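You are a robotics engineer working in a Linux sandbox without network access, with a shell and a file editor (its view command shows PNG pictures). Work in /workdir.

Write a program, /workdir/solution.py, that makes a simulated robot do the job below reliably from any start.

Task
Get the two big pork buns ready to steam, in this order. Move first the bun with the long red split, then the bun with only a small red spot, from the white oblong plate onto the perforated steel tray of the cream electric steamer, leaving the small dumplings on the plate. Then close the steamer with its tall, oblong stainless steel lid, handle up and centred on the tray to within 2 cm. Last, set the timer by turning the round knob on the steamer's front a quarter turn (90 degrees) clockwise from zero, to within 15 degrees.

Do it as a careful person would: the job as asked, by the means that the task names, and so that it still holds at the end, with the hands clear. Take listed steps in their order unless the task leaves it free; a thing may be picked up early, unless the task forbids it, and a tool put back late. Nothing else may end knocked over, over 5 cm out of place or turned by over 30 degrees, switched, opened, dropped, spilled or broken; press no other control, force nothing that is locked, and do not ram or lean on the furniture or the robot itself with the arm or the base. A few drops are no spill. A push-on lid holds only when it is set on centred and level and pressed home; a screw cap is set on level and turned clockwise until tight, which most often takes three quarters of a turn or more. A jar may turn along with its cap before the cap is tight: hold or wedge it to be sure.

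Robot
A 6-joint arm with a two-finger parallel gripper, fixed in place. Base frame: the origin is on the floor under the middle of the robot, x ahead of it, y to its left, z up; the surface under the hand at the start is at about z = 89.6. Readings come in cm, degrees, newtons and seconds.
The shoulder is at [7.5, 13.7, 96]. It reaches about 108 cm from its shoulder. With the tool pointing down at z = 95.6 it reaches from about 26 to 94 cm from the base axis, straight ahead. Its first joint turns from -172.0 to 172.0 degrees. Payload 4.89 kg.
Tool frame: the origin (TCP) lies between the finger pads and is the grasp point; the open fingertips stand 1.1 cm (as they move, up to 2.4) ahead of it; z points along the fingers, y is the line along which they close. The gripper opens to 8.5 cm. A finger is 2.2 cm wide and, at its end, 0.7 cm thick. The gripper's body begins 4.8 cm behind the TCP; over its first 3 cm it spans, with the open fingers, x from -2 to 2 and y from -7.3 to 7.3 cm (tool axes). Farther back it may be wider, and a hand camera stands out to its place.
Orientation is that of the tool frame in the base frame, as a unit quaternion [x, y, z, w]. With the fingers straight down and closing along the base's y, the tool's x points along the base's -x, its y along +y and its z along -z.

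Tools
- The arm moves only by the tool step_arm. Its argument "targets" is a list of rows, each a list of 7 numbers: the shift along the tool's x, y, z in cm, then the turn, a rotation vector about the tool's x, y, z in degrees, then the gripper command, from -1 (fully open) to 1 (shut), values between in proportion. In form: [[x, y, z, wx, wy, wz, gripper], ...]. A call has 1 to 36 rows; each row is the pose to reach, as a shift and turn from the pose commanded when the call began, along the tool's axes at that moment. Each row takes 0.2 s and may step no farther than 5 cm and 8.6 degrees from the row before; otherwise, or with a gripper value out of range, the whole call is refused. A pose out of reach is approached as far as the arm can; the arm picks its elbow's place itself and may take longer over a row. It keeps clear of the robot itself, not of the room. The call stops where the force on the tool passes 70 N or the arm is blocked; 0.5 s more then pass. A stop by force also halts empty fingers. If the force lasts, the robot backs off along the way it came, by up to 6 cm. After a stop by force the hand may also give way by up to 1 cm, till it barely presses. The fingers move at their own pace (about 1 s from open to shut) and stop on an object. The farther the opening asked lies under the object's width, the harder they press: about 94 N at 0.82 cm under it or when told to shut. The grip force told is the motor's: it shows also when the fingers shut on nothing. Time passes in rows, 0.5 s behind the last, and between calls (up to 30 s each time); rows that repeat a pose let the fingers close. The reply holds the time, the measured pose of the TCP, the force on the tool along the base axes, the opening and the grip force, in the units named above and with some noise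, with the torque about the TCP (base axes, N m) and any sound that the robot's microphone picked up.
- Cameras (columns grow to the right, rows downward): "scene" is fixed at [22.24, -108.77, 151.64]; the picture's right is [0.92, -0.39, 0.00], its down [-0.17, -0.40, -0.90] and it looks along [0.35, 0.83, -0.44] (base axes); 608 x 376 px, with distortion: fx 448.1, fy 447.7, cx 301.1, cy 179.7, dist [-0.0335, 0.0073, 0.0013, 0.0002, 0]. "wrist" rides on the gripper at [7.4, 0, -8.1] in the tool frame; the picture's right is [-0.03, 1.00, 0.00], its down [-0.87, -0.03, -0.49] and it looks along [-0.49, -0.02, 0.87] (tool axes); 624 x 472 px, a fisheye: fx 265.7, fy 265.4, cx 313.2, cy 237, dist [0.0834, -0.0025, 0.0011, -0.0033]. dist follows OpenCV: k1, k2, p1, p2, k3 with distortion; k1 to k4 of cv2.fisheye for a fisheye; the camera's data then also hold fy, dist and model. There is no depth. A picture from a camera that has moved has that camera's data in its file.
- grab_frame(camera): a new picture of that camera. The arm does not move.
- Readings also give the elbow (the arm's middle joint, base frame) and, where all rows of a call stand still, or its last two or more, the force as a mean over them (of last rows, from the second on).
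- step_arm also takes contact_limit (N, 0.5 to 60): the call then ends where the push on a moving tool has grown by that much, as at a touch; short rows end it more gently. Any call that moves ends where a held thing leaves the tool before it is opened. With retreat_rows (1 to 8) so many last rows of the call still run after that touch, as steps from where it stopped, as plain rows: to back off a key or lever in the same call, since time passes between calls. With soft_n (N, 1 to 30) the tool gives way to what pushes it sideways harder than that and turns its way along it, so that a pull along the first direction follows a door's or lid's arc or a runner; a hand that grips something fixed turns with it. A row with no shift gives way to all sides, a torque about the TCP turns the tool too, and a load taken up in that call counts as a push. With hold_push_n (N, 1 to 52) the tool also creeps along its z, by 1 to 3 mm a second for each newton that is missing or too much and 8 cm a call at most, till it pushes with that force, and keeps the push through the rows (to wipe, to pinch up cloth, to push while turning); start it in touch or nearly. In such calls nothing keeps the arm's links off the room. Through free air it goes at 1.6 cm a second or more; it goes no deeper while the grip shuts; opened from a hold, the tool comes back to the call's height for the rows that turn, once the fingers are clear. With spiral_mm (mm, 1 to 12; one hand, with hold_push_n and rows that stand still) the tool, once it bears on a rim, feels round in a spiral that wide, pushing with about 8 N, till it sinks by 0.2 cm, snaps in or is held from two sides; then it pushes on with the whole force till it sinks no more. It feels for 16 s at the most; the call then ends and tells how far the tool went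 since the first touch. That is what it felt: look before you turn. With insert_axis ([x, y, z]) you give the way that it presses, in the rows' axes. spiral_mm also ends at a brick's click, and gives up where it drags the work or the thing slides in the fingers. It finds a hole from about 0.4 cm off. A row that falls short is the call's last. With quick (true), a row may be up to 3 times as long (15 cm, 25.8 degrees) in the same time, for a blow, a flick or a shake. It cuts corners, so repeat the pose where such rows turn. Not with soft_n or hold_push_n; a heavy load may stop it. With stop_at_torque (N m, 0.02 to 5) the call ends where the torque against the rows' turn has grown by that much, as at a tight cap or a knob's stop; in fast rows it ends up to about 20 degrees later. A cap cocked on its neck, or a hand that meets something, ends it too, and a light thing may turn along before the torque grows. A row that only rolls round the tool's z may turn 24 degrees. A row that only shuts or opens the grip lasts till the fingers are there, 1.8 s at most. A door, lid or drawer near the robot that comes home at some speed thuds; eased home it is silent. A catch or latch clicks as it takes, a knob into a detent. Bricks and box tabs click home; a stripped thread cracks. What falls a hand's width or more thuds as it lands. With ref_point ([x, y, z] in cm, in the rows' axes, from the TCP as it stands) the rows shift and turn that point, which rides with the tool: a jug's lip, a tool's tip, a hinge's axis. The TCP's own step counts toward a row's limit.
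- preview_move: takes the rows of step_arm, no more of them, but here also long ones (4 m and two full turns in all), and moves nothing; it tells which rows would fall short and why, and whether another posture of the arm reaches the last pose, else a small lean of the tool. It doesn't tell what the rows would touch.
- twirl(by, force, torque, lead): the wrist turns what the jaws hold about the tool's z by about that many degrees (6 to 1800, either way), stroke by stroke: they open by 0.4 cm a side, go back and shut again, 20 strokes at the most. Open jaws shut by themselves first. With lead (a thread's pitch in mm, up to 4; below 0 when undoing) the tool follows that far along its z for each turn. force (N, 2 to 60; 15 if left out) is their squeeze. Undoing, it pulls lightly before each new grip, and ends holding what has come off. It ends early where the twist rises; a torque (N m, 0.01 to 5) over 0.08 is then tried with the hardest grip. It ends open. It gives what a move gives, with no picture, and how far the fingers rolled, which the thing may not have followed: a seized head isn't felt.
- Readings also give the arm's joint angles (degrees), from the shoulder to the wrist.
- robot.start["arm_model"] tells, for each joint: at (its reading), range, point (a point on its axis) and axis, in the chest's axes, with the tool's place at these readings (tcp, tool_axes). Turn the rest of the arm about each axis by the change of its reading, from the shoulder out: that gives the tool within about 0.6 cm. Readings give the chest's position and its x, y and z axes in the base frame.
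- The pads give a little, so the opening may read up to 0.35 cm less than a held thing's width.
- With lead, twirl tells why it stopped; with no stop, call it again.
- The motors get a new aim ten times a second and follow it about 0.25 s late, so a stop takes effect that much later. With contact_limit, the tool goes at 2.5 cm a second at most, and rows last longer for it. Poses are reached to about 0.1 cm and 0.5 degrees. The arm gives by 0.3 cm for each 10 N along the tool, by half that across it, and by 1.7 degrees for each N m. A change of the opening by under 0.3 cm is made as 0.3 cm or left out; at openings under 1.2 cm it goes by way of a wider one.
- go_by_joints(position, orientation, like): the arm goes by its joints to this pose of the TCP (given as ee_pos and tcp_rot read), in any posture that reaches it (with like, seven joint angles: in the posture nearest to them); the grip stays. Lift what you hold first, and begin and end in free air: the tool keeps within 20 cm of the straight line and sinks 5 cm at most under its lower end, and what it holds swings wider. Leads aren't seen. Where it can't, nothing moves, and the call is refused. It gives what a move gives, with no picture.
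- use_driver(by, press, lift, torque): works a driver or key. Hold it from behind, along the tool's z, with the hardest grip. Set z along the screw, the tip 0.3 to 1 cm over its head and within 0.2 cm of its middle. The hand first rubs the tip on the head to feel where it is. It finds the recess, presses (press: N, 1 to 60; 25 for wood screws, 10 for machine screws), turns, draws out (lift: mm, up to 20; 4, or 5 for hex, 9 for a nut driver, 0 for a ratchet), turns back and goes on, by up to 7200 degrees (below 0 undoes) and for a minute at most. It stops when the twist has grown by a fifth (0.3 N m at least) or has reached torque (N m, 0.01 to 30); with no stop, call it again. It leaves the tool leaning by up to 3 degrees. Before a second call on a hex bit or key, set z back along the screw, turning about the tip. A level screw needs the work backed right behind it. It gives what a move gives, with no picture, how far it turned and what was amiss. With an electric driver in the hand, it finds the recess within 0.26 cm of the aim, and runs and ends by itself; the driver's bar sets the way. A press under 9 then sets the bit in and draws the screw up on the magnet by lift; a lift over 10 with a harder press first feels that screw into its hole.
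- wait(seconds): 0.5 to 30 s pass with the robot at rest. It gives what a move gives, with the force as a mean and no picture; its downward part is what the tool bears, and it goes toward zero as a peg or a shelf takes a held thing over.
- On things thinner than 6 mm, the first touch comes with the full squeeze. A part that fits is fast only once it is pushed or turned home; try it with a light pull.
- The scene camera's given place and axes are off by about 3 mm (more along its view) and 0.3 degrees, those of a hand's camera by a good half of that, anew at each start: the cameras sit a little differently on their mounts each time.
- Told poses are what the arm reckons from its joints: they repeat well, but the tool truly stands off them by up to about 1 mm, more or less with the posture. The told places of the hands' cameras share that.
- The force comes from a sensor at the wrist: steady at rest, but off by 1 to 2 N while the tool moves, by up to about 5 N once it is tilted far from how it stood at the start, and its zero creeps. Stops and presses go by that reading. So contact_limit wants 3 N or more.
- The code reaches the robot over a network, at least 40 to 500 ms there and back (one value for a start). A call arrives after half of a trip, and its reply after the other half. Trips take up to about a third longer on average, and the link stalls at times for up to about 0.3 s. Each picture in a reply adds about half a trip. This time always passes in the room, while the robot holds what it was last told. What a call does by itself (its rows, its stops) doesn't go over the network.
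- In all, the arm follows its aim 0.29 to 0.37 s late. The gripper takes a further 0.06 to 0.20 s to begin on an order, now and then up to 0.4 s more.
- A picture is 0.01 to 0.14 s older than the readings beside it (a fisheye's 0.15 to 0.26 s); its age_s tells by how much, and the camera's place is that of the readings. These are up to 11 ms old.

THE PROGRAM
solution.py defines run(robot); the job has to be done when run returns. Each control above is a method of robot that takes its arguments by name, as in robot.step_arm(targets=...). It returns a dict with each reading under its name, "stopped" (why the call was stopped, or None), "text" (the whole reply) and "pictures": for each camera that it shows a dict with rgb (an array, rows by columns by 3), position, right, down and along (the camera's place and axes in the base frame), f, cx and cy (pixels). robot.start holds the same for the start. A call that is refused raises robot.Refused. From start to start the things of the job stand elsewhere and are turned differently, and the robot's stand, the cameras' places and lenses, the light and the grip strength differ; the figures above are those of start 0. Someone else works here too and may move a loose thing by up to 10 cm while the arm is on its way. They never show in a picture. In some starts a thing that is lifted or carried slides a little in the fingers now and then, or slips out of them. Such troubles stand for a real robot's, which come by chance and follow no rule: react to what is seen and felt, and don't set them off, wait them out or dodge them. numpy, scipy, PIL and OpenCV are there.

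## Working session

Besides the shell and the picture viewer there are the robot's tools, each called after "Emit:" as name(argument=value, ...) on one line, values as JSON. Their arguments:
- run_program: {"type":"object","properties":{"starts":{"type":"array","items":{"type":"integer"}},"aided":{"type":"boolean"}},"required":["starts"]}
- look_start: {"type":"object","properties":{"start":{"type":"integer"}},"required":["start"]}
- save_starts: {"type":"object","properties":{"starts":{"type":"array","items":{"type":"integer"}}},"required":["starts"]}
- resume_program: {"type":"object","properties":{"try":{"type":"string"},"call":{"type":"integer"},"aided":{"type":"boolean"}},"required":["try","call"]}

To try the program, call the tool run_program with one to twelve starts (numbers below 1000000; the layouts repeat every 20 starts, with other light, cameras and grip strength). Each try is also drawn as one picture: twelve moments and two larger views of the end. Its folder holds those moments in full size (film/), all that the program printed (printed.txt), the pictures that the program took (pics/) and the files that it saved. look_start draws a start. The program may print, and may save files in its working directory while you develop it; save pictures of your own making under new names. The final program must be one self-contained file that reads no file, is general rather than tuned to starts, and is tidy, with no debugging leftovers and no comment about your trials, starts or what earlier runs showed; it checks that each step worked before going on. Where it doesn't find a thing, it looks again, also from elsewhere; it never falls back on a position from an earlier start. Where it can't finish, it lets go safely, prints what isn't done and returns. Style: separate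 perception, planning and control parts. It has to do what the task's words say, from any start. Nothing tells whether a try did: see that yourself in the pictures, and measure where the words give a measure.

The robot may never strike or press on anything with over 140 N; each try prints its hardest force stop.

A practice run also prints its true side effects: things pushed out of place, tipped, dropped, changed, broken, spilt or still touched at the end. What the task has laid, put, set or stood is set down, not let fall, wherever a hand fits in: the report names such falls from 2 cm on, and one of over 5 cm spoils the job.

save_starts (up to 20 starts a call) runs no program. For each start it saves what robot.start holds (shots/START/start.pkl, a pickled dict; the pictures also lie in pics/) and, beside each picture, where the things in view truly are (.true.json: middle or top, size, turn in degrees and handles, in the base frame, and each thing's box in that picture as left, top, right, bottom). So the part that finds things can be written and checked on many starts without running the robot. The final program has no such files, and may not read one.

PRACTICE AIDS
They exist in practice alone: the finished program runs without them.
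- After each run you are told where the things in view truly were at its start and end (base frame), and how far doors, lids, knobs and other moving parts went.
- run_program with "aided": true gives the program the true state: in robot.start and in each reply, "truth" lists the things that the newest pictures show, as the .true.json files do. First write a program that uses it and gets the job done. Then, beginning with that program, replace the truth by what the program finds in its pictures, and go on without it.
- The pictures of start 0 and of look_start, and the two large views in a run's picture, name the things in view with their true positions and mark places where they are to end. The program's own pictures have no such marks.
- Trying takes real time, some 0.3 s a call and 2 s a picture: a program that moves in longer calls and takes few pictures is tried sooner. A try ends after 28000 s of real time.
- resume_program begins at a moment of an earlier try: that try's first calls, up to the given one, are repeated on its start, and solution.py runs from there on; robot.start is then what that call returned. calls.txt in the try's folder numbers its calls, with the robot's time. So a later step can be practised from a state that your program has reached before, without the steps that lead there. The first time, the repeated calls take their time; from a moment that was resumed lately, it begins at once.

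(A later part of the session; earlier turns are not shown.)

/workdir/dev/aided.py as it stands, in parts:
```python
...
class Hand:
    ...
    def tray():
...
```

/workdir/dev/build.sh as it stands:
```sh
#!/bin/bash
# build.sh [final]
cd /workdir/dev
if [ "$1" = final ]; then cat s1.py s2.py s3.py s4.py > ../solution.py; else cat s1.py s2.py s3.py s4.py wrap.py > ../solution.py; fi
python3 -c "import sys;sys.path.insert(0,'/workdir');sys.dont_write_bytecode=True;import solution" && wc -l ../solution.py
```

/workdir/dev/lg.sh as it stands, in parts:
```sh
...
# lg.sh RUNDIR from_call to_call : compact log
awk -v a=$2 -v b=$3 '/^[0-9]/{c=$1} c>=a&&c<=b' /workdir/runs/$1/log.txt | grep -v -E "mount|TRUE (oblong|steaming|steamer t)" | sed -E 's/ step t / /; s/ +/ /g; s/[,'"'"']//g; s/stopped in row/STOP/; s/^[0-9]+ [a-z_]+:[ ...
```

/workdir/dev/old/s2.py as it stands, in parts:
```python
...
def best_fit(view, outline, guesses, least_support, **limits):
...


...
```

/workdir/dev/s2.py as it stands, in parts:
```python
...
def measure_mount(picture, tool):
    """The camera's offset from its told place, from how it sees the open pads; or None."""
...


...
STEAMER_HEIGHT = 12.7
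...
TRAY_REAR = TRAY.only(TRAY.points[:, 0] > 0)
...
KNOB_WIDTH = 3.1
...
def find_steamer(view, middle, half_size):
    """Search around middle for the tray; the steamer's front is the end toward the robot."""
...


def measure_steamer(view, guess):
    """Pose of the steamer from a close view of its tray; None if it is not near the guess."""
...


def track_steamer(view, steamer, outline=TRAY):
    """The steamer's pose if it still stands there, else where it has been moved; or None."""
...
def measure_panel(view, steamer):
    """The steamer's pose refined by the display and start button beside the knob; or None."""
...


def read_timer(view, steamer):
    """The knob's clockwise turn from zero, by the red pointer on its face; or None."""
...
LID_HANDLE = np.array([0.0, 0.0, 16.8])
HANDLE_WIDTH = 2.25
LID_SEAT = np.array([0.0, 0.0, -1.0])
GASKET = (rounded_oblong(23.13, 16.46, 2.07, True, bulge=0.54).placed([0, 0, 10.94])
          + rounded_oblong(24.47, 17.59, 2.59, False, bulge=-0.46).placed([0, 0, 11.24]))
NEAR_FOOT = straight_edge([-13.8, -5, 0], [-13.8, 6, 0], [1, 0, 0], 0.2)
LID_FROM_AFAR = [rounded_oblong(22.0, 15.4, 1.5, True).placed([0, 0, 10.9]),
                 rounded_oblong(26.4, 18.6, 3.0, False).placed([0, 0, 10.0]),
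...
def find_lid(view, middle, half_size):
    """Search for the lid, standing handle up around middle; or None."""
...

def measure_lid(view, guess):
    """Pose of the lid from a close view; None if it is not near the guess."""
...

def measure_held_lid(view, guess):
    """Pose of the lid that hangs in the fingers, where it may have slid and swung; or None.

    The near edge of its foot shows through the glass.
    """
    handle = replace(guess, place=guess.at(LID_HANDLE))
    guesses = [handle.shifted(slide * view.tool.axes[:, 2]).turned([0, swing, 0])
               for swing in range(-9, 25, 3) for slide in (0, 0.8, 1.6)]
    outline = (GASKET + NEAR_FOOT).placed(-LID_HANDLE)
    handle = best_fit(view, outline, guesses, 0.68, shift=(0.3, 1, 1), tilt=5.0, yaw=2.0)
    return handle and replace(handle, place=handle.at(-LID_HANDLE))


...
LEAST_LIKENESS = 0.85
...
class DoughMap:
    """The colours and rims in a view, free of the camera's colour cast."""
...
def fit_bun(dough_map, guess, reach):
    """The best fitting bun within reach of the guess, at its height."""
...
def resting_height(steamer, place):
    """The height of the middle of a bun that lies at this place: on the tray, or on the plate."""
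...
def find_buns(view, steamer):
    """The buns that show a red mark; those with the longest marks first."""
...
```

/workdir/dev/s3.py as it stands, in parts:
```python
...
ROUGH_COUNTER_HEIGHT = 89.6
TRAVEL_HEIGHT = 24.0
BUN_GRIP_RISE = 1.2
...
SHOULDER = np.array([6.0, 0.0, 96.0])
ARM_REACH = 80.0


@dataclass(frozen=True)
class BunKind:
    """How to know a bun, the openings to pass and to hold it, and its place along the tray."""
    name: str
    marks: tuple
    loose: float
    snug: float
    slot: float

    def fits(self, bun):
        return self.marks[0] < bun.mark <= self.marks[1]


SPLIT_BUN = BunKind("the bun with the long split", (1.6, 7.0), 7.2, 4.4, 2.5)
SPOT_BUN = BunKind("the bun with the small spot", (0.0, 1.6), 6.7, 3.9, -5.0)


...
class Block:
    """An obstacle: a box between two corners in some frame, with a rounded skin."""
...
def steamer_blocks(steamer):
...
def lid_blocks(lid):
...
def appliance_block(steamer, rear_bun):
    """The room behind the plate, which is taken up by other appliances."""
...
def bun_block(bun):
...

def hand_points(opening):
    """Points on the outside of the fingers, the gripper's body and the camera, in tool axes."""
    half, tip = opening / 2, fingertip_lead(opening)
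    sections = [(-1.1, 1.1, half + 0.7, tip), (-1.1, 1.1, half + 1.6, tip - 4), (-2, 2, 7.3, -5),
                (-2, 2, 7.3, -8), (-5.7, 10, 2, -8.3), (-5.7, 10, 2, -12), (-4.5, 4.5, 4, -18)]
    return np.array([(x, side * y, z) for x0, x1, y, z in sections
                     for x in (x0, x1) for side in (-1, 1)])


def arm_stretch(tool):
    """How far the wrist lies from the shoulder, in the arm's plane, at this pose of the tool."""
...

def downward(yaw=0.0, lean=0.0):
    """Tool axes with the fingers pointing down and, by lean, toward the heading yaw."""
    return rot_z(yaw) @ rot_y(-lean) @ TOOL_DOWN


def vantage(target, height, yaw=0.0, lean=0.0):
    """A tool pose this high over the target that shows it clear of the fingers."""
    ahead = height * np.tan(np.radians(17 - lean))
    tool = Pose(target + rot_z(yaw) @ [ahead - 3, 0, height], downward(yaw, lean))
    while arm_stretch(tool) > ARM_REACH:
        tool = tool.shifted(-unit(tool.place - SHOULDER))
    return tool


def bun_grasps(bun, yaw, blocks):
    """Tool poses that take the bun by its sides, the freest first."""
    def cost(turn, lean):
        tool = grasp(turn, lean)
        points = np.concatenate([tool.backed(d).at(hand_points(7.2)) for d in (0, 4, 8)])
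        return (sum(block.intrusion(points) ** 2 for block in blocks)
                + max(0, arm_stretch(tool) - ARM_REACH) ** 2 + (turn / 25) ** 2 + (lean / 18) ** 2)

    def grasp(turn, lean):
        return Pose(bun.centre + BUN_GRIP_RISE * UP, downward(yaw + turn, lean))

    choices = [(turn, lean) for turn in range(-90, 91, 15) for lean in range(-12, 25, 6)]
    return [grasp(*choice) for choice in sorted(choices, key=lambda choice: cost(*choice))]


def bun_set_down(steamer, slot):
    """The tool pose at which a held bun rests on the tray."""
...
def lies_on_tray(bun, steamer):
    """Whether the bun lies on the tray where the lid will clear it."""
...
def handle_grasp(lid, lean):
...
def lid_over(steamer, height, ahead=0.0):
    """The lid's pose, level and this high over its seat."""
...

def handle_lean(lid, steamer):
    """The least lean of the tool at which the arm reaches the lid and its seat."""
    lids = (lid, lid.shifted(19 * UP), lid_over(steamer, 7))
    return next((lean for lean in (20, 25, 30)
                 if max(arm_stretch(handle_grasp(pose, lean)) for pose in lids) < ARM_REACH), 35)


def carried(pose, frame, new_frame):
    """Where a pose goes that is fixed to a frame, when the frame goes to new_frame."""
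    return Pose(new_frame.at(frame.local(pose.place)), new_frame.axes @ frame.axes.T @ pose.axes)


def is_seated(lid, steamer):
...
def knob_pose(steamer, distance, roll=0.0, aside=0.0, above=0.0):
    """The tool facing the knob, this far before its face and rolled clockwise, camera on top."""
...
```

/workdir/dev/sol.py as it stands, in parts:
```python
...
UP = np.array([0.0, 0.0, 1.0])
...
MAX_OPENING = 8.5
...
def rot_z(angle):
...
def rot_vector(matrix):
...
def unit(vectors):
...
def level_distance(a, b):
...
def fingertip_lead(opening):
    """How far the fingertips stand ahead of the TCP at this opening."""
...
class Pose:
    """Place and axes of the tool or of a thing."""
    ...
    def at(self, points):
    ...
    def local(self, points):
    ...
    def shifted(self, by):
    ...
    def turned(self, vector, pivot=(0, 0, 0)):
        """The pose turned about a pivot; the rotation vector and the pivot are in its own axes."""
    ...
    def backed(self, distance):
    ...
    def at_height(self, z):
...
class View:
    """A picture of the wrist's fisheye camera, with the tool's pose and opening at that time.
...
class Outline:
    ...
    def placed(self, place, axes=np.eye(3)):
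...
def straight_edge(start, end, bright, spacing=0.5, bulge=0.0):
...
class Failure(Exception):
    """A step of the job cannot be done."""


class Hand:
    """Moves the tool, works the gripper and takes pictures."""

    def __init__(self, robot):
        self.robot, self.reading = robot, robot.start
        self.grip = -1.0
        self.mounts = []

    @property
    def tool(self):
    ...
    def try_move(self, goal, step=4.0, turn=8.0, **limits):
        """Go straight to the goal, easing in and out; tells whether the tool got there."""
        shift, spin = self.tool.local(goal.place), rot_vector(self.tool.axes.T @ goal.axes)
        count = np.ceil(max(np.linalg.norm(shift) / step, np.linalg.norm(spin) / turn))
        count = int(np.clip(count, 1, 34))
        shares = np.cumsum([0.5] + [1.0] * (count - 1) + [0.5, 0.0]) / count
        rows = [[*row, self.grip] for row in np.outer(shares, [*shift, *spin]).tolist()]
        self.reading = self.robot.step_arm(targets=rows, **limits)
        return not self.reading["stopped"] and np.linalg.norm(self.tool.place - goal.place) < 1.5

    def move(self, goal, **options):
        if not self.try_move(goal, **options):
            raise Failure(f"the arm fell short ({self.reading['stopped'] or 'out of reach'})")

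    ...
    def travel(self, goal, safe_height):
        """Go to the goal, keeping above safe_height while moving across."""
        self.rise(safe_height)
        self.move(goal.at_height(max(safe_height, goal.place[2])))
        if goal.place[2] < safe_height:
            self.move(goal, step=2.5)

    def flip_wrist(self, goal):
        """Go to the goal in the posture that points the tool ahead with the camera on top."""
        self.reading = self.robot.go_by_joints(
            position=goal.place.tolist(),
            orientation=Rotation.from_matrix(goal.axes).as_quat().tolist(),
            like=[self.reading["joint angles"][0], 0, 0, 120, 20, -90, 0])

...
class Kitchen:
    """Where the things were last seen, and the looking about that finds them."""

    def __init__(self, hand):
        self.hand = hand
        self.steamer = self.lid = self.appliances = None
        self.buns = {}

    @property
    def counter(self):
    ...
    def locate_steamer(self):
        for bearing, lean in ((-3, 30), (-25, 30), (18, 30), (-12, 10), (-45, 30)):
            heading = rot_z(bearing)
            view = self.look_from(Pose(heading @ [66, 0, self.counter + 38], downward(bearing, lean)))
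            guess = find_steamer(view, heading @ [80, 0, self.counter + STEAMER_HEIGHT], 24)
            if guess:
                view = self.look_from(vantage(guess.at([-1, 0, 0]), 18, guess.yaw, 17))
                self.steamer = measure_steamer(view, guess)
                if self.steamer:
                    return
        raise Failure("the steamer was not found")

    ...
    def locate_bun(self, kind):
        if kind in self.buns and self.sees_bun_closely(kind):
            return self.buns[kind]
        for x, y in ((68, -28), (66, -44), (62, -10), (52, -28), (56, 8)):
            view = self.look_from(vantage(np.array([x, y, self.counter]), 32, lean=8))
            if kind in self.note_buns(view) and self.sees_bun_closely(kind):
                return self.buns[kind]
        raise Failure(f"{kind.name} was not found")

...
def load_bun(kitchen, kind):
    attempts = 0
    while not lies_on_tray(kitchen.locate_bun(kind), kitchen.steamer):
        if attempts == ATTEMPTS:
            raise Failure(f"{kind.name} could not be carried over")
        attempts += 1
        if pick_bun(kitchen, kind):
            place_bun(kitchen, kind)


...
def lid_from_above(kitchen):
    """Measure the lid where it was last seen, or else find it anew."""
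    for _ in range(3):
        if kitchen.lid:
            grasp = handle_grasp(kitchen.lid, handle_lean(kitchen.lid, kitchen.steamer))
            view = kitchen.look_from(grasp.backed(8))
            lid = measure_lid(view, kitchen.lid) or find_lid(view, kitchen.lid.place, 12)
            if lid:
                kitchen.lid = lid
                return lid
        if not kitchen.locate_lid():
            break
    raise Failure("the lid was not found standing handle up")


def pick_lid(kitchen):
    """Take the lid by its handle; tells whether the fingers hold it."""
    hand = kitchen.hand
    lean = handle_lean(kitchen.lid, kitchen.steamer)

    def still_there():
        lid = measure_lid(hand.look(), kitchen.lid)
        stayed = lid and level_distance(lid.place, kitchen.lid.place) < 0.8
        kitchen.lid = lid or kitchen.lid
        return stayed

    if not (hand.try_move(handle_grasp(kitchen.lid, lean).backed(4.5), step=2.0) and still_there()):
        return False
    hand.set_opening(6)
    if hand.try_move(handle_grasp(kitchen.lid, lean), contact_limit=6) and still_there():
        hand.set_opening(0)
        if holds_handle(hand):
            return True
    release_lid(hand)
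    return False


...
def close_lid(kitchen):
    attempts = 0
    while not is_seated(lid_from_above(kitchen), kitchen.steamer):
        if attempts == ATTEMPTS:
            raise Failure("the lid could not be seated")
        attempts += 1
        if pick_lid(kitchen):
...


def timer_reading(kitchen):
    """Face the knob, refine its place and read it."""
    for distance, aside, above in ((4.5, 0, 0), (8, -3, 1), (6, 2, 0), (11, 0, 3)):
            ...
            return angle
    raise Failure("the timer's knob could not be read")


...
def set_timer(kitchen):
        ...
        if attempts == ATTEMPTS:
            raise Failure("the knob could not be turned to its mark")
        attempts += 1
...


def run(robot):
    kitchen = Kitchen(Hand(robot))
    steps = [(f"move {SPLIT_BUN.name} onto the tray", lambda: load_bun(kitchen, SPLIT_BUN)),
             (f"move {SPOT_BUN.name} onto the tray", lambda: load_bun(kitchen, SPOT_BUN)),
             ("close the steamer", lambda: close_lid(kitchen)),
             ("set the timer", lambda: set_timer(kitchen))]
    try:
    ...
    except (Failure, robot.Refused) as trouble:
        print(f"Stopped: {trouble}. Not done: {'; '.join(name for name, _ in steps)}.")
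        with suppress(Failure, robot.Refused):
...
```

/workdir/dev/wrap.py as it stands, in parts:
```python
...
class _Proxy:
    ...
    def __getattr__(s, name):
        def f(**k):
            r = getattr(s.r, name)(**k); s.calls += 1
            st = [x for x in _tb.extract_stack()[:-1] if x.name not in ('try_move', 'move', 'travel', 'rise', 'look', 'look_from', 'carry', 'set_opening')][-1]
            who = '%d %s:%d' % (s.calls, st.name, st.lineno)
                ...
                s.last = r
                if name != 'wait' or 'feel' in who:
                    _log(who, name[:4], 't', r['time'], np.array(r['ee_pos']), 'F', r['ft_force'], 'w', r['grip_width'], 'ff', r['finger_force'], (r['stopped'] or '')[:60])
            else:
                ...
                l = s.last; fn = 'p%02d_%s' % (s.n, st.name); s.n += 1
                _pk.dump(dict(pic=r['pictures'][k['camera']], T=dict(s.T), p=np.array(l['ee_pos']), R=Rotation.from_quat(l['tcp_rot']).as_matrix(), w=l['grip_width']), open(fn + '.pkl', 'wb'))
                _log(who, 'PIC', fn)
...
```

```bash
cd /workdir/dev && python3 - <<'E'
def sub(s,a,b):
    assert s.count(a)==1,(s.count(a),a)
    return s.replace(a,b)
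s=open('s2.py').read()
i=s.index('def measure_held_lid(');j=s.index('# ====',i)
s=s[:i]+'''def measure_held_lid(view, guess):
    """Pose of the lid whose handle is between the pads, where it may slide and swing; or None."""
    x, _, z = view.tool.local(guess.at(LID_HANDLE))
    guesses = [Pose(view.tool.at([x, 0, z + slide]), guess.axes).turned([0, swing, 0])
               for swing in range(-9, 25, 3) for slide in (0, 0.8, 1.6)]
    handle = best_fit(view, GASKET.placed(-LID_HANDLE), guesses, 0.68,
                      shift=(0, 1, 1), tilt=5.0, yaw=2.0)
    return handle and Pose(handle.at(-LID_HANDLE), handle.axes)


'''+s[j:]
s=sub(s,'NEAR_FOOT = straight_edge([-13.8, -5, 0], [-13.8, 6, 0], [1, 0, 0], 0.2)\n','')
open('s2.py','w').write(s)

s=open('s3.py').read()
s=sub(s,'''    """How to know a bun, the openings to pass and to hold it, and its place along the tray."""
    name: str
    marks: tuple
    loose: float
    snug: float
    slot: float

    def fits(self, bun):
        return self.marks[0] < bun.mark <= self.marks[1]


SPLIT_BUN = BunKind("the bun with the long split", (1.6, 7.0), 7.2, 4.4, 2.5)
SPOT_BUN = BunKind("the bun with the small spot", (0.0, 1.6), 6.7, 3.9, -5.0)
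''','''    """The openings that pass over a bun and that hold it gently, and its place along the tray."""
    name: str
    loose: float
    snug: float
    slot: float


SPLIT_BUN = BunKind("the bun with the long split", 7.2, 4.4, 2.5)
SPOT_BUN = BunKind("the bun with the small spot", 6.7, 3.9, -5.0)
BUN_KINDS = (SPLIT_BUN, SPOT_BUN)


def name_buns(buns):
    """Tell the buns apart by their marks: by comparison if both show, else by the length."""
    if len(buns) >= 2:
        return dict(zip(BUN_KINDS, buns)) if buns[0].mark > 1.4 * buns[1].mark else {}
    return {SPLIT_BUN if bun.mark > 1.6 else SPOT_BUN: bun for bun in buns}
''')
s=sub(s,'''def hand_points(opening):''','''def fingertip_blocks(tool, opening):
    """Something unseen that one of the fingertips has met."""
    tips = [(0, side * opening / 2, fingertip_lead(opening)) for side in (-1, 1)]
    return [Block(tool, tip, tip, 3.5) for tip in tips]


def hand_points(opening):''')
s=sub(s,'''def downward(''','''def within_reach(tool):
    """The pose, drawn toward the robot at the same height as far as the arm needs."""
    while arm_stretch(tool) > ARM_REACH and level_distance(tool.place, SHOULDER) > 30:
        tool = tool.shifted(unit((SHOULDER - tool.place) * [1, 1, 0]))
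    return tool


def downward(''')
s=sub(s,'''    tool = Pose(target + rot_z(yaw) @ [ahead - 3, 0, height], downward(yaw, lean))
    while arm_stretch(tool) > ARM_REACH:
        tool = tool.shifted(-unit(tool.place - SHOULDER))
    return tool
''','''    return within_reach(Pose(target + rot_z(yaw) @ [ahead - 3, 0, height], downward(yaw, lean)))
''')
s=sub(s,'''def bun_grasps(bun, yaw, blocks):
    """Tool poses that take the bun by its sides, the freest first."""
    def cost(turn, lean):
        tool = grasp(turn, lean)
''','''def bun_grasp(bun, yaw, blocks):
    """The tool pose that takes the bun by its sides with the most room around the hand."""
    def grasp(turn, lean):
        return Pose(bun.centre + BUN_GRIP_RISE * UP, downward(yaw + turn, lean))

    def cost(turn, lean):
        tool = grasp(turn, lean)
''')
s=sub(s,'''    def grasp(turn, lean):
        return Pose(bun.centre + BUN_GRIP_RISE * UP, downward(yaw + turn, lean))

    choices''','''    choices''')
s=sub(s,"    return [grasp(*choice) for choice in sorted(choices, key=lambda choice: cost(*choice))]","    return grasp(*min(choices, key=lambda choice: cost(*choice)))")
i=s.index('def handle_lean(');j=s.index('def carried(')
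s=s[:i]+'''def lid_lifted(lid, steamer):
    """The lid's pose straight above where it stands, high enough to pass over the buns."""
    return lid.at_height(max(lid_over(steamer, 7).place[2], lid.place[2] + 3))


def handle_lean(lid, steamer):
    """The least lean of the tool that reaches along the lid's way; more lean lets the lid swing."""
    way = [lid, lid_lifted(lid, steamer), lid_over(steamer, *OVER_BUNS), lid_over(steamer, *OVER_SEAT)]
    return next((lean for lean in range(14, 34, 2)
                 if max(arm_stretch(handle_grasp(pose, lean)) for pose in way) <= ARM_REACH), 34)


'''+s[j:]
s=sub(s,'ARM_REACH = 80.0\n','''ARM_REACH = 80.0

# Stations on the lid's way, as (height, distance ahead) from its seat.
BEFORE_STEAMER = (12.0, -32.0)
OVER_BUNS = (12.0, -7.0)
OVER_SEAT = (3.5, 0.0)
''')
open('s3.py','w').write(s)
E
cat > s4.py <<'E'
# ======================================================================================
# Control: the hand
# ======================================================================================

class Failure(Exception):
    """A step of the job cannot be done."""


class Slipped(Exception):
    """The thing that was carried has left the fingers."""


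class Hand:
    """Moves the tool, works the gripper and takes pictures."""

    def __init__(self, robot):
        self.robot, self.reading = robot, robot.start
        self.asked_opening = MAX_OPENING
        self.mounts = []

    @property
    def tool(self):
        return Pose(np.array(self.reading["ee_pos"], float),
                    Rotation.from_quat(self.reading["tcp_rot"]).as_matrix())

    @property
    def opening(self):
        return self.reading["grip_width"]

    @property
    def load(self):
        return -self.reading["ft_force"][2]

    def _step(self, rows, **limits):
        grip = 1 - 2 * self.asked_opening / MAX_OPENING
        self.reading = self.robot.step_arm(targets=[[*row, grip] for row in rows.tolist()], **limits)

    def try_move(self, goal, step=4.0, turn=8.0, **limits):
        """Go straight to the goal, easing in and out; tells whether the tool got there."""
        shift, spin = self.tool.local(goal.place), rot_vector(self.tool.axes.T @ goal.axes)
        count = np.ceil(max(np.linalg.norm(shift) / step, np.linalg.norm(spin) / turn))
        count = int(np.clip(count, 1, 34))
        shares = np.cumsum([0.5] + [1.0] * (count - 1) + [0.5, 0.0]) / count
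        self._step(np.outer(shares, [*shift, *spin]), **limits)
        return not self.reading["stopped"] and np.linalg.norm(self.tool.place - goal.place) < 1.5

    def move(self, goal, **options):
        if not self.try_move(goal, **options):
            raise Failure(f"the arm fell short ({self.reading['stopped'] or 'out of reach'})")

    def carry(self, goal, **options):
        """Like try_move, and makes sure that the held thing has come along."""
        arrived = self.try_move(goal, **options)
        if not self.holds_something():
            raise Slipped
        return arrived

    def rise(self, height):
        if self.tool.place[2] < height - 0.3:
            self.move(within_reach(self.tool.at_height(height)))

    def travel(self, goal, safe_height):
        """Go to the goal, keeping above safe_height while moving across."""
        self.rise(safe_height)
        self.move(within_reach(goal.at_height(max(safe_height, goal.place[2]))))
        if goal.place[2] < safe_height:
            self.move(goal, step=2.5)

    def flip_wrist(self, goal):
        """Go to the goal in the posture that points the tool ahead with the camera on top."""
        self.reading = self.robot.go_by_joints(
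            position=goal.place.tolist(),
            orientation=Rotation.from_matrix(goal.axes).as_quat().tolist(),
            like=[self.reading["joint angles"][0], 0, 0, 120, 20, -90, 0])

    def set_opening(self, width):
        self.asked_opening = float(width)
        self._step(np.zeros((2, 6)))

    def squeeze(self, width, force):
        """Tighten the grip on a rigid thing of this width, step by step, until it has this force."""
        for opening in (width - 0.35, width - 0.7, 0.0):
            if opening < self.asked_opening and self.reading["finger_force"] < force:
                self.set_opening(opening)

    def let_go(self, opening):
        self.set_opening(opening)
        self.move(self.tool.backed(6), step=2.0)

    def holds_something(self):
        """Whether the fingers press on anything; a light grip takes several readings to tell."""
        if "left the tool" in (self.reading["stopped"] or "") or self.opening < 1:
            return False
        for _ in range(6):
            if self.reading["finger_force"] > 0.45:
                return True
            self.reading = self.robot.wait(seconds=0.5)
        return False

    def look(self):
        self.reading = self.robot.wait(seconds=0.5)
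        picture = self.robot.grab_frame(camera="wrist")["pictures"]["wrist"]
        if min(self.asked_opening, self.opening) > MAX_OPENING - 0.1 and len(self.mounts) < 7:
            mount = measure_mount(picture, self.tool)
            self.mounts += [] if mount is None else [mount]
        mount = np.median(self.mounts, axis=0) if self.mounts else np.zeros(3)
        return View(picture, self.tool, self.opening, mount)


# ======================================================================================
# Control: looking about
# ======================================================================================

class Kitchen:
    """Where the things were last seen, and the looking about that finds them."""

    def __init__(self, hand):
        self.hand = hand
        self.steamer = self.lid = None
        self.buns = {}
        self.obstacles = []

    @property
    def counter(self):
        return self.steamer.place[2] - STEAMER_HEIGHT if self.steamer else ROUGH_COUNTER_HEIGHT

    @property
    def safe_height(self):
        """A height that clears everything; a lid whose place is unknown may be on the steamer."""
        lid_foot = self.lid.place[2] if self.lid else self.counter + STEAMER_HEIGHT + 2
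        return max(self.counter + TRAVEL_HEIGHT, lid_foot + LID_HANDLE[2] + 5)

    def blocks_around(self, kind):
        blocks = self.obstacles + steamer_blocks(self.steamer)
        blocks += lid_blocks(self.lid) if self.lid else []
        return blocks + [bun_block(bun) for other, bun in self.buns.items() if other != kind]

    def look_from(self, tool):
        self.hand.travel(tool, self.safe_height)
        if self.hand.asked_opening < MAX_OPENING:
            self.hand.set_opening(MAX_OPENING)
        return self.hand.look()

    def look_at_tray(self, aside):
        view = self.look_from(vantage(self.steamer.at([-1, aside, 0]), 18, self.steamer.yaw, 17))
        self.steamer = track_steamer(view, self.steamer) or self.steamer
        return view

    def locate_steamer(self):
        for bearing, lean in ((-3, 30), (-25, 30), (18, 30), (-12, 10), (-45, 30)):
            heading = rot_z(bearing)
            view = self.look_from(Pose(heading @ [66, 0, self.counter + 38], downward(bearing, lean)))
            guess = find_steamer(view, heading @ [80, 0, self.counter + STEAMER_HEIGHT], 24)
            if guess:
                view = self.look_from(vantage(guess.at([-1, 0, 0]), 18, guess.yaw, 17))
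                self.steamer = measure_steamer(view, guess)
                if self.steamer:
                    return
        raise Failure("the steamer was not found")

    def search_lid(self, near):
        """Search the counter and the steamer's top for the lid, nearest places first; or None."""
        places = [(np.array([x, y, self.counter]), 38, 0)
                  for x, y in ((46, -46), (46, -20), (42, -62), (50, 3), (60, -30))]
        places.append((self.steamer.at(LID_SEAT), 30, 20))
        for middle, height, lean in sorted(places, key=lambda place: level_distance(place[0], near)):
            lid = find_lid(self.look_from(vantage(middle, height, lean=lean)), middle, 30)
            if lid:
                return lid
        return None

    def locate_lid(self):
        """See the lid from close above, where it was last seen or else after a search."""
        for _ in range(3):
            self.lid = self.lid or self.search_lid(self.hand.tool.place)
            if self.lid:
                grasp = handle_grasp(self.lid, handle_lean(self.lid, self.steamer))
                view = self.look_from(grasp.backed(8))
                self.lid = measure_lid(view, self.lid) or find_lid(view, self.lid.place, 12)
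            if self.lid:
                return self.lid
        raise Failure("the lid was not found standing handle up")

    def sees_bun(self, view, kind):
        """Record the buns that the view shows; tells whether this one is among them."""
        seen = name_buns(find_buns(view, self.steamer))
        self.buns.update(seen)
        return kind in seen

    def sees_bun_closely(self, kind):
        for aside in (4, -5):
            centre = self.buns[kind].centre
            if centre[2] > self.steamer.place[2]:
                view = self.look_at_tray(min(aside, 0))
            else:
                view = self.look_from(vantage(centre + [-5, aside, 0], 22.5, self.steamer.yaw))
            if self.sees_bun(view, kind) and level_distance(self.buns[kind].centre, centre) < 12:
                return True
        return False

    def locate_bun(self, kind):
        """See the bun from close above, where it was last seen or else after a search."""
        if kind in self.buns and self.sees_bun_closely(kind):
            return self.buns[kind]
        for x, y in ((68, -28), (66, -44), (62, -10), (52, -28), (56, 8), (78, -8)):
            view = self.look_from(vantage(np.array([x, y, self.counter]), 32, lean=8))
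            if self.sees_bun(view, kind) and self.sees_bun_closely(kind):
                return self.buns[kind]
        raise Failure(f"{kind.name} was not found")

    def survey(self):
        self.locate_steamer()
        self.lid = self.search_lid(self.steamer.at([-38, -46, 0]))
        buns = [self.buns.get(kind) or self.locate_bun(kind) for kind in BUN_KINDS]
        rear_bun = max(buns, key=lambda bun: self.steamer.local(bun.centre)[0])
        self.obstacles.append(appliance_block(self.steamer, rear_bun))


# ======================================================================================
# Control: the steps of the job
# ======================================================================================

ATTEMPTS = 6
TIMER_GOAL = 90.0


def pick_bun(kitchen, kind, deeper):
    """Close the fingers gently on the bun; tells whether they hold it."""
    hand = kitchen.hand

    def best_grasp():
        return bun_grasp(kitchen.buns[kind], kitchen.steamer.yaw, kitchen.blocks_around(kind))

    def still_there():
        bun = fit_bun(DoughMap(hand.look()), kitchen.buns[kind].centre, 1.2)
        if bun.likeness > LEAST_LIKENESS:
            kitchen.buns[kind] = bun
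        return bun.likeness > LEAST_LIKENESS

    def reaches(goal, **options):
        arrived = hand.try_move(goal, **options) or hand.tool.local(goal.place)[2] < 0.6
        if not arrived:
            kitchen.obstacles += fingertip_blocks(hand.tool, hand.opening)
        return arrived

    hand.travel(best_grasp().backed(12), kitchen.safe_height)
    if reaches(best_grasp().backed(5.5), contact_limit=6) and still_there():
        grasp = Pose(kitchen.buns[kind].centre + (BUN_GRIP_RISE - deeper) * UP, hand.tool.axes)
        hand.set_opening(kind.loose)
        if (reaches(grasp.backed(3), contact_limit=6)
                and reaches(grasp, step=0.35, contact_limit=3.5) and still_there()):
            hand.set_opening(kind.snug)
            if hand.holds_something():
                return True
    hand.let_go(kind.loose)
    return False


def place_bun(kitchen, kind, deeper):
    """Carry the held bun low over the tray and set it down."""
    hand = kitchen.hand

    def carry(goal, **options):
        try:
            return hand.carry(goal, **options)
        finally:
            place = hand.tool.at_height(resting_height(kitchen.steamer, hand.tool.place)).place
            kitchen.buns[kind] = replace(kitchen.buns[kind], centre=place)

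    def bring(goal, step=2.0):
        if not carry(within_reach(goal), step=step):
            raise Failure(f"the way of {kind.name} is blocked")

    height = kitchen.steamer.place[2] + 7.5
    from_tray = hand.tool.place[2] > kitchen.steamer.place[2]
    bring(hand.tool.backed(4), step=1.0)
    bring(hand.tool.backed(max(0, height - hand.tool.place[2])).at_height(height))
    if not from_tray:
        bring(bun_set_down(kitchen.steamer, -11).at_height(height))
        kitchen.steamer = track_steamer(hand.look(), kitchen.steamer) or kitchen.steamer
    goal = bun_set_down(kitchen.steamer, kind.slot).shifted(-deeper * UP)
    bring(goal.at_height(height if from_tray else goal.place[2] + 3))
    carry(goal, step=0.3, contact_limit=3.5)
    hand.let_go(kind.loose + 0.3)


def load_bun(kitchen, kind):
    for attempt in range(ATTEMPTS):
        kitchen.locate_bun(kind)
        deeper = 0.4 if attempt else 0.0
        with suppress(Slipped):
            if pick_bun(kitchen, kind, deeper):
                place_bun(kitchen, kind, deeper)
                if lies_on_tray(kitchen.locate_bun(kind), kitchen.steamer):
                    return
    raise Failure(f"{kind.name} could not be carried over")


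def pick_lid(kitchen, force):
    """Take the lid by its handle; tells whether the fingers hold it."""
    hand = kitchen.hand
    lean = handle_lean(kitchen.lid, kitchen.steamer)

    def still_there():
        lid = measure_lid(hand.look(), kitchen.lid)
        stayed = lid and level_distance(lid.at(LID_HANDLE), kitchen.lid.at(LID_HANDLE)) < 0.8
        kitchen.lid = lid or kitchen.lid
        return stayed

    if not (hand.try_move(handle_grasp(kitchen.lid, lean).backed(4.5), step=2.0) and still_there()):
        return False
    hand.set_opening(6)
    if hand.try_move(handle_grasp(kitchen.lid, lean), contact_limit=6) and still_there():
        hand.squeeze(HANDLE_WIDTH, force)
        if hand.holds_something():
            return True
    hand.let_go(7)
    return False


def carry_lid(kitchen, goal, **options):
    """Move the held lid toward a pose; tells whether it got there."""
    start = kitchen.hand.tool
    arrived = kitchen.hand.carry(carried(start, kitchen.lid, goal), **options)
    kitchen.lid = carried(kitchen.lid, start, kitchen.hand.tool)
    return arrived


def reaches_station(kitchen, station, step=2.0):
    """Carry the lid to a station of its way and see how it hangs; tells whether both worked."""
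    if not carry_lid(kitchen, lid_over(kitchen.steamer, *station), step=step, turn=2 * step):
        return False
    view = kitchen.hand.look()
    if station == BEFORE_STEAMER:
        kitchen.steamer = track_steamer(view, kitchen.steamer, TRAY_REAR) or kitchen.steamer
    lid = measure_held_lid(view, kitchen.lid)
    kitchen.lid = lid or kitchen.lid
    return lid is not None


def seat_lid(kitchen):
    """Lower the lid until it rests; where it stops short of its seat, line it up anew."""
    for tries_left in (2, 1, 0):
        carry_lid(kitchen, lid_over(kitchen.steamer, 2.5), step=0.5, turn=2.0, contact_limit=8)
        carry_lid(kitchen, lid_over(kitchen.steamer, -1), step=0.3, contact_limit=8)
        if kitchen.lid.place[2] < lid_over(kitchen.steamer, 0.6).place[2] or not tries_left:
            return
        carry_lid(kitchen, kitchen.lid.shifted(1.5 * UP), step=1.0)
        reaches_station(kitchen, OVER_SEAT, step=1.0)


def place_lid(kitchen):
    """Carry the held lid into its seat; where the way fails, set it back down where it stood."""
    hand, home = kitchen.hand, kitchen.lid
    carry_lid(kitchen, home.shifted(1.5 * UP), step=0.75)
    hand.squeeze(HANDLE_WIDTH, 3.5 * hand.load)
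    carry_lid(kitchen, lid_lifted(home, kitchen.steamer), step=2.0)
    far = level_distance(home.place, kitchen.steamer.place) > 15
    way_back = [home.shifted(6 * UP)]
    for station in [BEFORE_STEAMER] * far + [OVER_BUNS, OVER_SEAT]:
        way_back.insert(0, kitchen.lid)
        if not reaches_station(kitchen, station):
            for pose in way_back:
                carry_lid(kitchen, pose, step=2.0, turn=4.0)
            carry_lid(kitchen, home.shifted(-UP), step=0.4, contact_limit=8)
            break
    else:
        seat_lid(kitchen)
    hand.let_go(7)


def close_lid(kitchen):
    for kind in BUN_KINDS:
        if not lies_on_tray(kitchen.locate_bun(kind), kitchen.steamer):
            load_bun(kitchen, kind)
    for attempt in range(ATTEMPTS):
        kitchen.locate_lid()
        try:
            if pick_lid(kitchen, force=25 + 5 * attempt):
                place_lid(kitchen)
                if is_seated(kitchen.locate_lid(), kitchen.steamer):
                    return
        except Slipped:
            kitchen.lid = None
            kitchen.hand.let_go(7)
    raise Failure("the lid could not be seated")


def timer_reading(kitchen):
    """Face the knob, refine its place and read it."""
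    for distance, aside, above in ((4.5, 0, 0), (8, -3, 1), (6, 2, 0), (11, 0, 3)):
        kitchen.hand.move(knob_pose(kitchen.steamer, distance, 0, aside, above), contact_limit=10)
        view = kitchen.hand.look()
        steamer = measure_panel(view, kitchen.steamer)
        angle = read_timer(view, steamer) if steamer else None
        if angle is not None:
            kitchen.steamer = steamer
            return angle
    raise Failure("the timer's knob could not be read")


def turn_knob(kitchen, angle):
    hand, steamer = kitchen.hand, kitchen.steamer
    hand.move(knob_pose(steamer, 4, -angle / 2), contact_limit=10)
    if hand.try_move(knob_pose(steamer, 1.0, -angle / 2), step=0.5, contact_limit=6):
        hand.squeeze(KNOB_WIDTH, 12)
        if hand.holds_something():
            hand.try_move(knob_pose(steamer, 1.0, angle / 2), turn=5.0)
    hand.let_go(KNOB_WIDTH + 1.9)


def set_timer(kitchen):
    hand, steamer = kitchen.hand, kitchen.steamer
    hand.travel(Pose(steamer.at([-32, 0, 22]), downward(steamer.yaw)), kitchen.safe_height)
    hand.set_opening(KNOB_WIDTH + 1.9)
    hand.flip_wrist(knob_pose(steamer, 13, above=14))
    for _ in range(ATTEMPTS):
        missing = TIMER_GOAL - timer_reading(kitchen)
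        if abs(missing) < 7:
            hand.move(knob_pose(kitchen.steamer, 14, above=12), step=2.0)
            return
        turn_knob(kitchen, float(np.clip(missing, -100, 100)))
    raise Failure("the knob could not be turned to its mark")


def let_go_safely(kitchen):
    """Set what the hand holds down on whatever is under it, open the fingers and draw back."""
    hand = kitchen.hand
    if hand.holds_something():
        hand.try_move(hand.tool.at_height(kitchen.counter + 3), step=0.4, contact_limit=4)
    hand.let_go(7.5)
    hand.rise(kitchen.safe_height)


def run(robot):
    kitchen = Kitchen(Hand(robot))
    steps = [(f"move {SPLIT_BUN.name} onto the tray", lambda: load_bun(kitchen, SPLIT_BUN)),
             (f"move {SPOT_BUN.name} onto the tray", lambda: load_bun(kitchen, SPOT_BUN)),
             ("close the steamer", lambda: close_lid(kitchen)),
             ("set the timer", lambda: set_timer(kitchen))]
    try:
        kitchen.survey()
        while steps:
            steps[0][1]()
            print("Done:", steps.pop(0)[0])
    except (Failure, robot.Refused) as trouble:
        print(f"Stopped: {trouble}. Not done: {'; '.join(name for name, _ in steps)}.")
        with suppress(Failure, robot.Refused):
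            let_go_safely(kitchen)
E
sed -i "s/'carry', 'set_opening')/'carry', 'set_opening', '_step', 'carry_lid', 'bring', 'reaches')/; s/'feel' in who/'holds' in who/" wrap.py
./build.sh
```

```text
1282 ../solution.py
```

Emit:
run_program(starts=[28,21], aided=true)

```text
start 28: the program ran to its end; ended at 249 s after 126 calls; force stops 0; side effects: none; picture: runs/010_start28/film.png
truly, at the start (base frame, cm): split pork bun middle [70.7, -26.7, 92.8]; steaming tray top [84.2, -2.2, 103.3], turned 96.0 degrees; round pork bun middle [76.5, -26.2, 92.7]; stainless steel steamer lid middle [51.7, -47.1, 99.2], turned 5.0 degrees; steamer timer knob middle [68.0, -0.1, 97.9], turned to 0.0 degrees (shut 0.0, open 270.0)
truly, at the end (base frame, cm): stainless steel steamer lid middle [84.2, -2.2, 110.9], turned 95.0 degrees; steamer timer knob middle [68.0, -0.1, 97.9], turned to 89.4 degrees (shut 0.0, open 270.0); keep-warm button middle [69.3, -5.3, 96.1], slid to -0.0 (shut 0.0, open 0.2); start button middle [69.7, -8.8, 96.1], slid to -0.0 (shut 0.0, open 0.2); steaming tray middle [84.2, -2.2, 103.3], turned 96.0 degrees; food steamer middle [84.1, -2.2, 96.8], turned -84.0 degrees; blue-striped tea towel middle [86.9, -1.3, 90.7], its own corners [[61.4, 10.3, 90.6], [61.7, 9.7, 90.8], [109.4, 15.1, 90.7], [109.2, 15.4, 90.6]], 51% lying open; left browning dial middle [83.1, -25.3, 101.4], turned to 48.0 degrees (shut 0.0, open 240.0); left reheat button middle [83.5, -24.3, 95.8], slid to -0.0 (shut 0.0, open 0.2); shumai dumpling middle [73.8, -31.6, 92.3]; oblong dumpling plate middle [74.5, -31.1, 91.7], turned -82.0 degrees; shumai dumpling middle [71.6, -34.0, 92.3]; baking paper middle [74.5, -33.4, 91.2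], its own corners [[68.2, -26.4, 91.3], [70.6, -41.7, 92.0], [80.8, -40.4, 91.4], [78.7, -24.9, 91.2]], 100% lying open; shumai dumpling middle [77.6, -31.7, 92.1]; left frozen button middle [84.0, -27.4, 95.8], slid to -0.0 (shut 0.0, open 0.2); shumai dumpling middle [74.8, -34.9, 92.4]
truly, parts that move: steamer timer knob turns from 0 (shut) to 270 (open) degrees: 0 at the start, 0 to 89.4 on the way, 89.4 at the end; keep-warm button slides from 0 (shut) to 2 (open) mm: -0 at the start, -0 to -0 on the way, -0 at the end; start button slides from 0 (shut) to 2 (open) mm: -0 at the start, -0 to -0 on the way, -0 at the end; left browning dial turns from 0 (shut) to 240 (open) degrees: 48 at the start, 48 to 48 on the way, 48 at the end; left reheat button slides from 0 (shut) to 2 (open) mm: -0 at the start, -0 to -0 on the way, -0 at the end; left frozen button slides from 0 (shut) to 2 (open) mm: -0 at the start, -0 to -0 on the way, -0 at the end; left toaster lever slides from 0 (shut) to 64 (open) mm: -0 at the start, -0 to -0 on the way, -0 at the end; left stop button slides from 0 (shut) to 2 (open) mm: -0 at the start, -0 to -0 on the way, -0 at the end
Done: move the bun with the long split onto the tray
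Done: move the bun with the small spot onto the tray
Done: close the steamer
Done: set the timer

start 21: the program ran to its end; ended at 223 s after 132 calls; force stops 0; side effects: none; picture: runs/010_start21/film.png
truly, at the start (base frame, cm): split pork bun middle [70.7, -33.1, 92.0]; steaming tray top [86.8, -10.3, 102.4], turned 89.0 degrees; round pork bun middle [76.5, -33.3, 91.8]; stainless steel steamer lid middle [48.9, -46.6, 98.3], turned 2.0 degrees; steamer timer knob middle [71.0, -6.4, 97.0], turned to 0.0 degrees (shut 0.0, open 270.0)
truly, at the end (base frame, cm): stainless steel steamer lid middle [86.5, -10.2, 110.0], turned 89.0 degrees; steamer timer knob middle [71.0, -6.4, 97.0], turned to 90.4 degrees (shut 0.0, open 270.0); keep-warm button middle [71.7, -11.7, 95.2], slid to -0.0 (shut 0.0, open 0.2); start button middle [71.7, -15.2, 95.2], slid to -0.0 (shut 0.0, open 0.2); food steamer middle [86.8, -10.3, 95.9], turned -91.0 degrees; blue-striped tea towel middle [89.6, -9.7, 89.8], its own corners [[65.6, 4.7, 89.7], [65.7, 4.1, 89.9], [113.7, 4.1, 89.8], [113.6, 4.4, 89.7]], 51% lying open; left browning dial middle [83.2, -33.2, 100.4], turned to 48.0 degrees (shut 0.0, open 240.0); left reheat button middle [83.7, -32.2, 94.8], slid to -0.0 (shut 0.0, open 0.2); shumai dumpling middle [73.2, -38.4, 91.4]; oblong dumpling plate middle [74.0, -37.9, 90.8], turned -88.0 degrees; shumai dumpling middle [70.8, -40.5, 91.4]; baking paper middle [73.8, -40.2, 90.3], its own corners [[68.2, -32.5, 90.4], [68.8, -48.1, 90.9], [79.3, -47.8, 90.6], [78.8, -32.2, 90.3]], 100% lying open; left frozen button middle [83.8, -35.4, 94.8], slid to -0.0 (shut 0.0, open 0.2); shumai dumpling middle [77.1, -38.8, 91.3];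 shumai dumpling middle [73.9, -41.8, 91.5]; shumai dumpling middle [70.8, -44.6, 91.4]
truly, parts that move: steamer timer knob turns from 0 (shut) to 270 (open) degrees: 0 at the start, 0 to 91 on the way, 90.4 at the end; keep-warm button slides from 0 (shut) to 2 (open) mm: -0 at the start, -0 to -0 on the way, -0 at the end; start button slides from 0 (shut) to 2 (open) mm: -0 at the start, -0 to -0 on the way, -0 at the end; left browning dial turns from 0 (shut) to 240 (open) degrees: 48 at the start, 48 to 48 on the way, 48 at the end; left toaster lever slides from 0 (shut) to 64 (open) mm: -0 at the start, -0 to -0 on the way, -0 at the end; left reheat button slides from 0 (shut) to 2 (open) mm: -0 at the start, -0 to -0 on the way, -0 at the end; left frozen button slides from 0 (shut) to 2 (open) mm: -0 at the start, -0 to -0 on the way, -0 at the end; left stop button slides from 0 (shut) to 2 (open) mm: -0 at the start, -0 to -0 on the way, -0 at the end
Done: move the bun with the long split onto the tray
Done: move the bun with the small spot onto the tray
Done: close the steamer
Done: set the timer
```

```bash
cd /workdir/dev && for r in 010_start28 010_start21; do grep -E "track_st|held_lid|TRUE stain|squeeze|seat_lid|measure_lid" ../runs/$r/log.txt | sed -E 's/ +/ /g; s/[,'"'"']//g' | cut -c1-110; echo; done
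```

```text
 TRUE stainless steel {centre: [51.7 -47.1 99.2] yaw: 5.0 tilt: 0}
 track_steamer P([ 84.09 -2.22 103.35] y5.4 t0.0) s1.00
 track_steamer P([ 84.09 -2.22 103.35] y5.4 t0.0) s1.00
 track_steamer P([ 84.09 -2.22 103.35] y5.4 t0.0) s0.99
 track_steamer P([ 84.09 -2.22 103.35] y5.4 t0.0) s1.00
 track_steamer P([ 84.09 -2.22 103.35] y5.4 t0.0) s1.00
 track_steamer P([ 84.09 -2.22 103.35] y5.4 t0.0) s1.00
 measure_lid P([ 51.6 -47.19 90.69] y-85.3 t0.3) s0.92
 measure_lid P([ 51.6 -47.17 90.64] y-85.2 t0.3) s0.90
 measure_lid P([ 51.69 -47.15 90.65] y-85.3 t0.6) s0.87
91 squeeze:857 step t 166.0 [ 51.67 -47.27 107.05] F [2.1 -1.2 0.8] w 2.27 ff 26.4 
 TRUE stainless steel {centre: [52.0 -5.3 122.5] yaw: 95.0 tilt: 2}
 track_steamer P([ 84.09 -2.22 103.35] y5.4 t0.0) s0.85
 measure_held_lid P([ 51.75 -5.34 113.93] y5.1 t2.2) s0.91
 TRUE stainless steel {centre: [77.1 -2.7 122.9] yaw: 96.0 tilt: 1}
 measure_held_lid P([ 77.11 -2.74 114.41] y5.9 t0.4) s0.90
 TRUE stainless steel {centre: [84.0 -2.2 114.3] yaw: 95.0 tilt: 1}
 measure_held_lid P([ 84.01 -2.3 105.95] y5.3 t0.7) s0.79
103 seat_lid:1117 step t 192.4 [ 84.05 -2.12 121.47] F [0.2 0.0 -4.8] w 2.27 ff 26.4 
104 seat_lid:1118 step t 195.7 [ 84.12 -2.27 119.17] F [0.1 -0.7 -1.7] w 2.27 ff 27.1 stopped in row 12: the f
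 TRUE stainless steel {centre: [84.2 -2.2 110.9] yaw: 95.0 tilt: 0}
 measure_lid P([ 84.21 -2.26 102.4 ] y5.4 t0.6) s0.92
119 squeeze:857 step t 231.9 [66.05 -0.31 97.99] F [-2.4 0.1 0.6] w 3.04 ff 26.6 

 TRUE stainless steel {centre: [48.9 -46.6 98.3] yaw: 2.0 tilt: 0}
 track_steamer P([ 86.71 -10.24 102.4 ] y-0.7 t0.0) s1.00
 track_steamer P([ 86.71 -10.24 102.4 ] y-0.7 t0.0) s1.00
 track_steamer P([ 86.71 -10.24 102.4 ] y-0.7 t0.0) s1.00
 track_steamer P([ 86.71 -10.24 102.4 ] y-0.7 t0.0) s1.00
 track_steamer P([ 86.71 -10.24 102.4 ] y-0.7 t0.0) s1.00
 track_steamer P([ 86.71 -10.24 102.4 ] y-0.7 t0.0) s1.00
 measure_lid P([ 48.77 -46.57 89.71] y-88.2 t0.3) s0.90
 TRUE stainless steel {centre: [48.0 -56.5 98.3] yaw: 2.0 tilt: 0}
 measure_lid None s0.41
 measure_lid None s0.43
 measure_lid P([ 47.91 -56.5 89.69] y-88.1 t0.4) s0.88
 measure_lid P([ 47.98 -56.49 89.7 ] y-88.0 t0.5) s0.87
97 squeeze:857 step t 149.2 [ 48.08 -56.61 106.09] F [-0.2 0.0 -0.3] w 2.28 ff 36.7 
 TRUE stainless steel {centre: [54.1 -9.8 121.7] yaw: 89.0 tilt: 4}
 track_steamer P([ 86.71 -10.24 102.4 ] y-0.7 t0.0) s0.89
 measure_held_lid P([ 53.53 -9.78 113.24] y-0.9 t4.6) s0.89
 TRUE stainless steel {centre: [79.2 -10.0 121.6] yaw: 89.0 tilt: 3}
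 measure_held_lid P([ 78.68 -9.99 113.13] y-0.7 t3.9) s0.92
 TRUE stainless steel {centre: [86.6 -10.2 113.4] yaw: 89.0 tilt: 1}
 measure_held_lid P([ 86.63 -10.39 105.05] y-0.8 t1.3) s0.75
109 seat_lid:1117 step t 172.3 [ 86.36 -10.29 120.55] F [-0.6 0.1 -1.4] w 2.24 ff 35.6 
110 seat_lid:1118 step t 175.2 [ 86.37 -10.25 118.23] F [2.5 1.2 0.2] w 2.24 ff 35.1 stopped in row 12: the fo
 TRUE stainless steel {centre: [86.5 -10.3 110.0] yaw: 89.0 tilt: 0}
 measure_lid P([ 86.56 -10.36 101.4 ] y-0.8 t0.5) s0.91
125 squeeze:857 step t 208.4 [69.07 -6.35 97.04] F [-2.8 1.0 2.3] w 3.07 ff 32.0 
```

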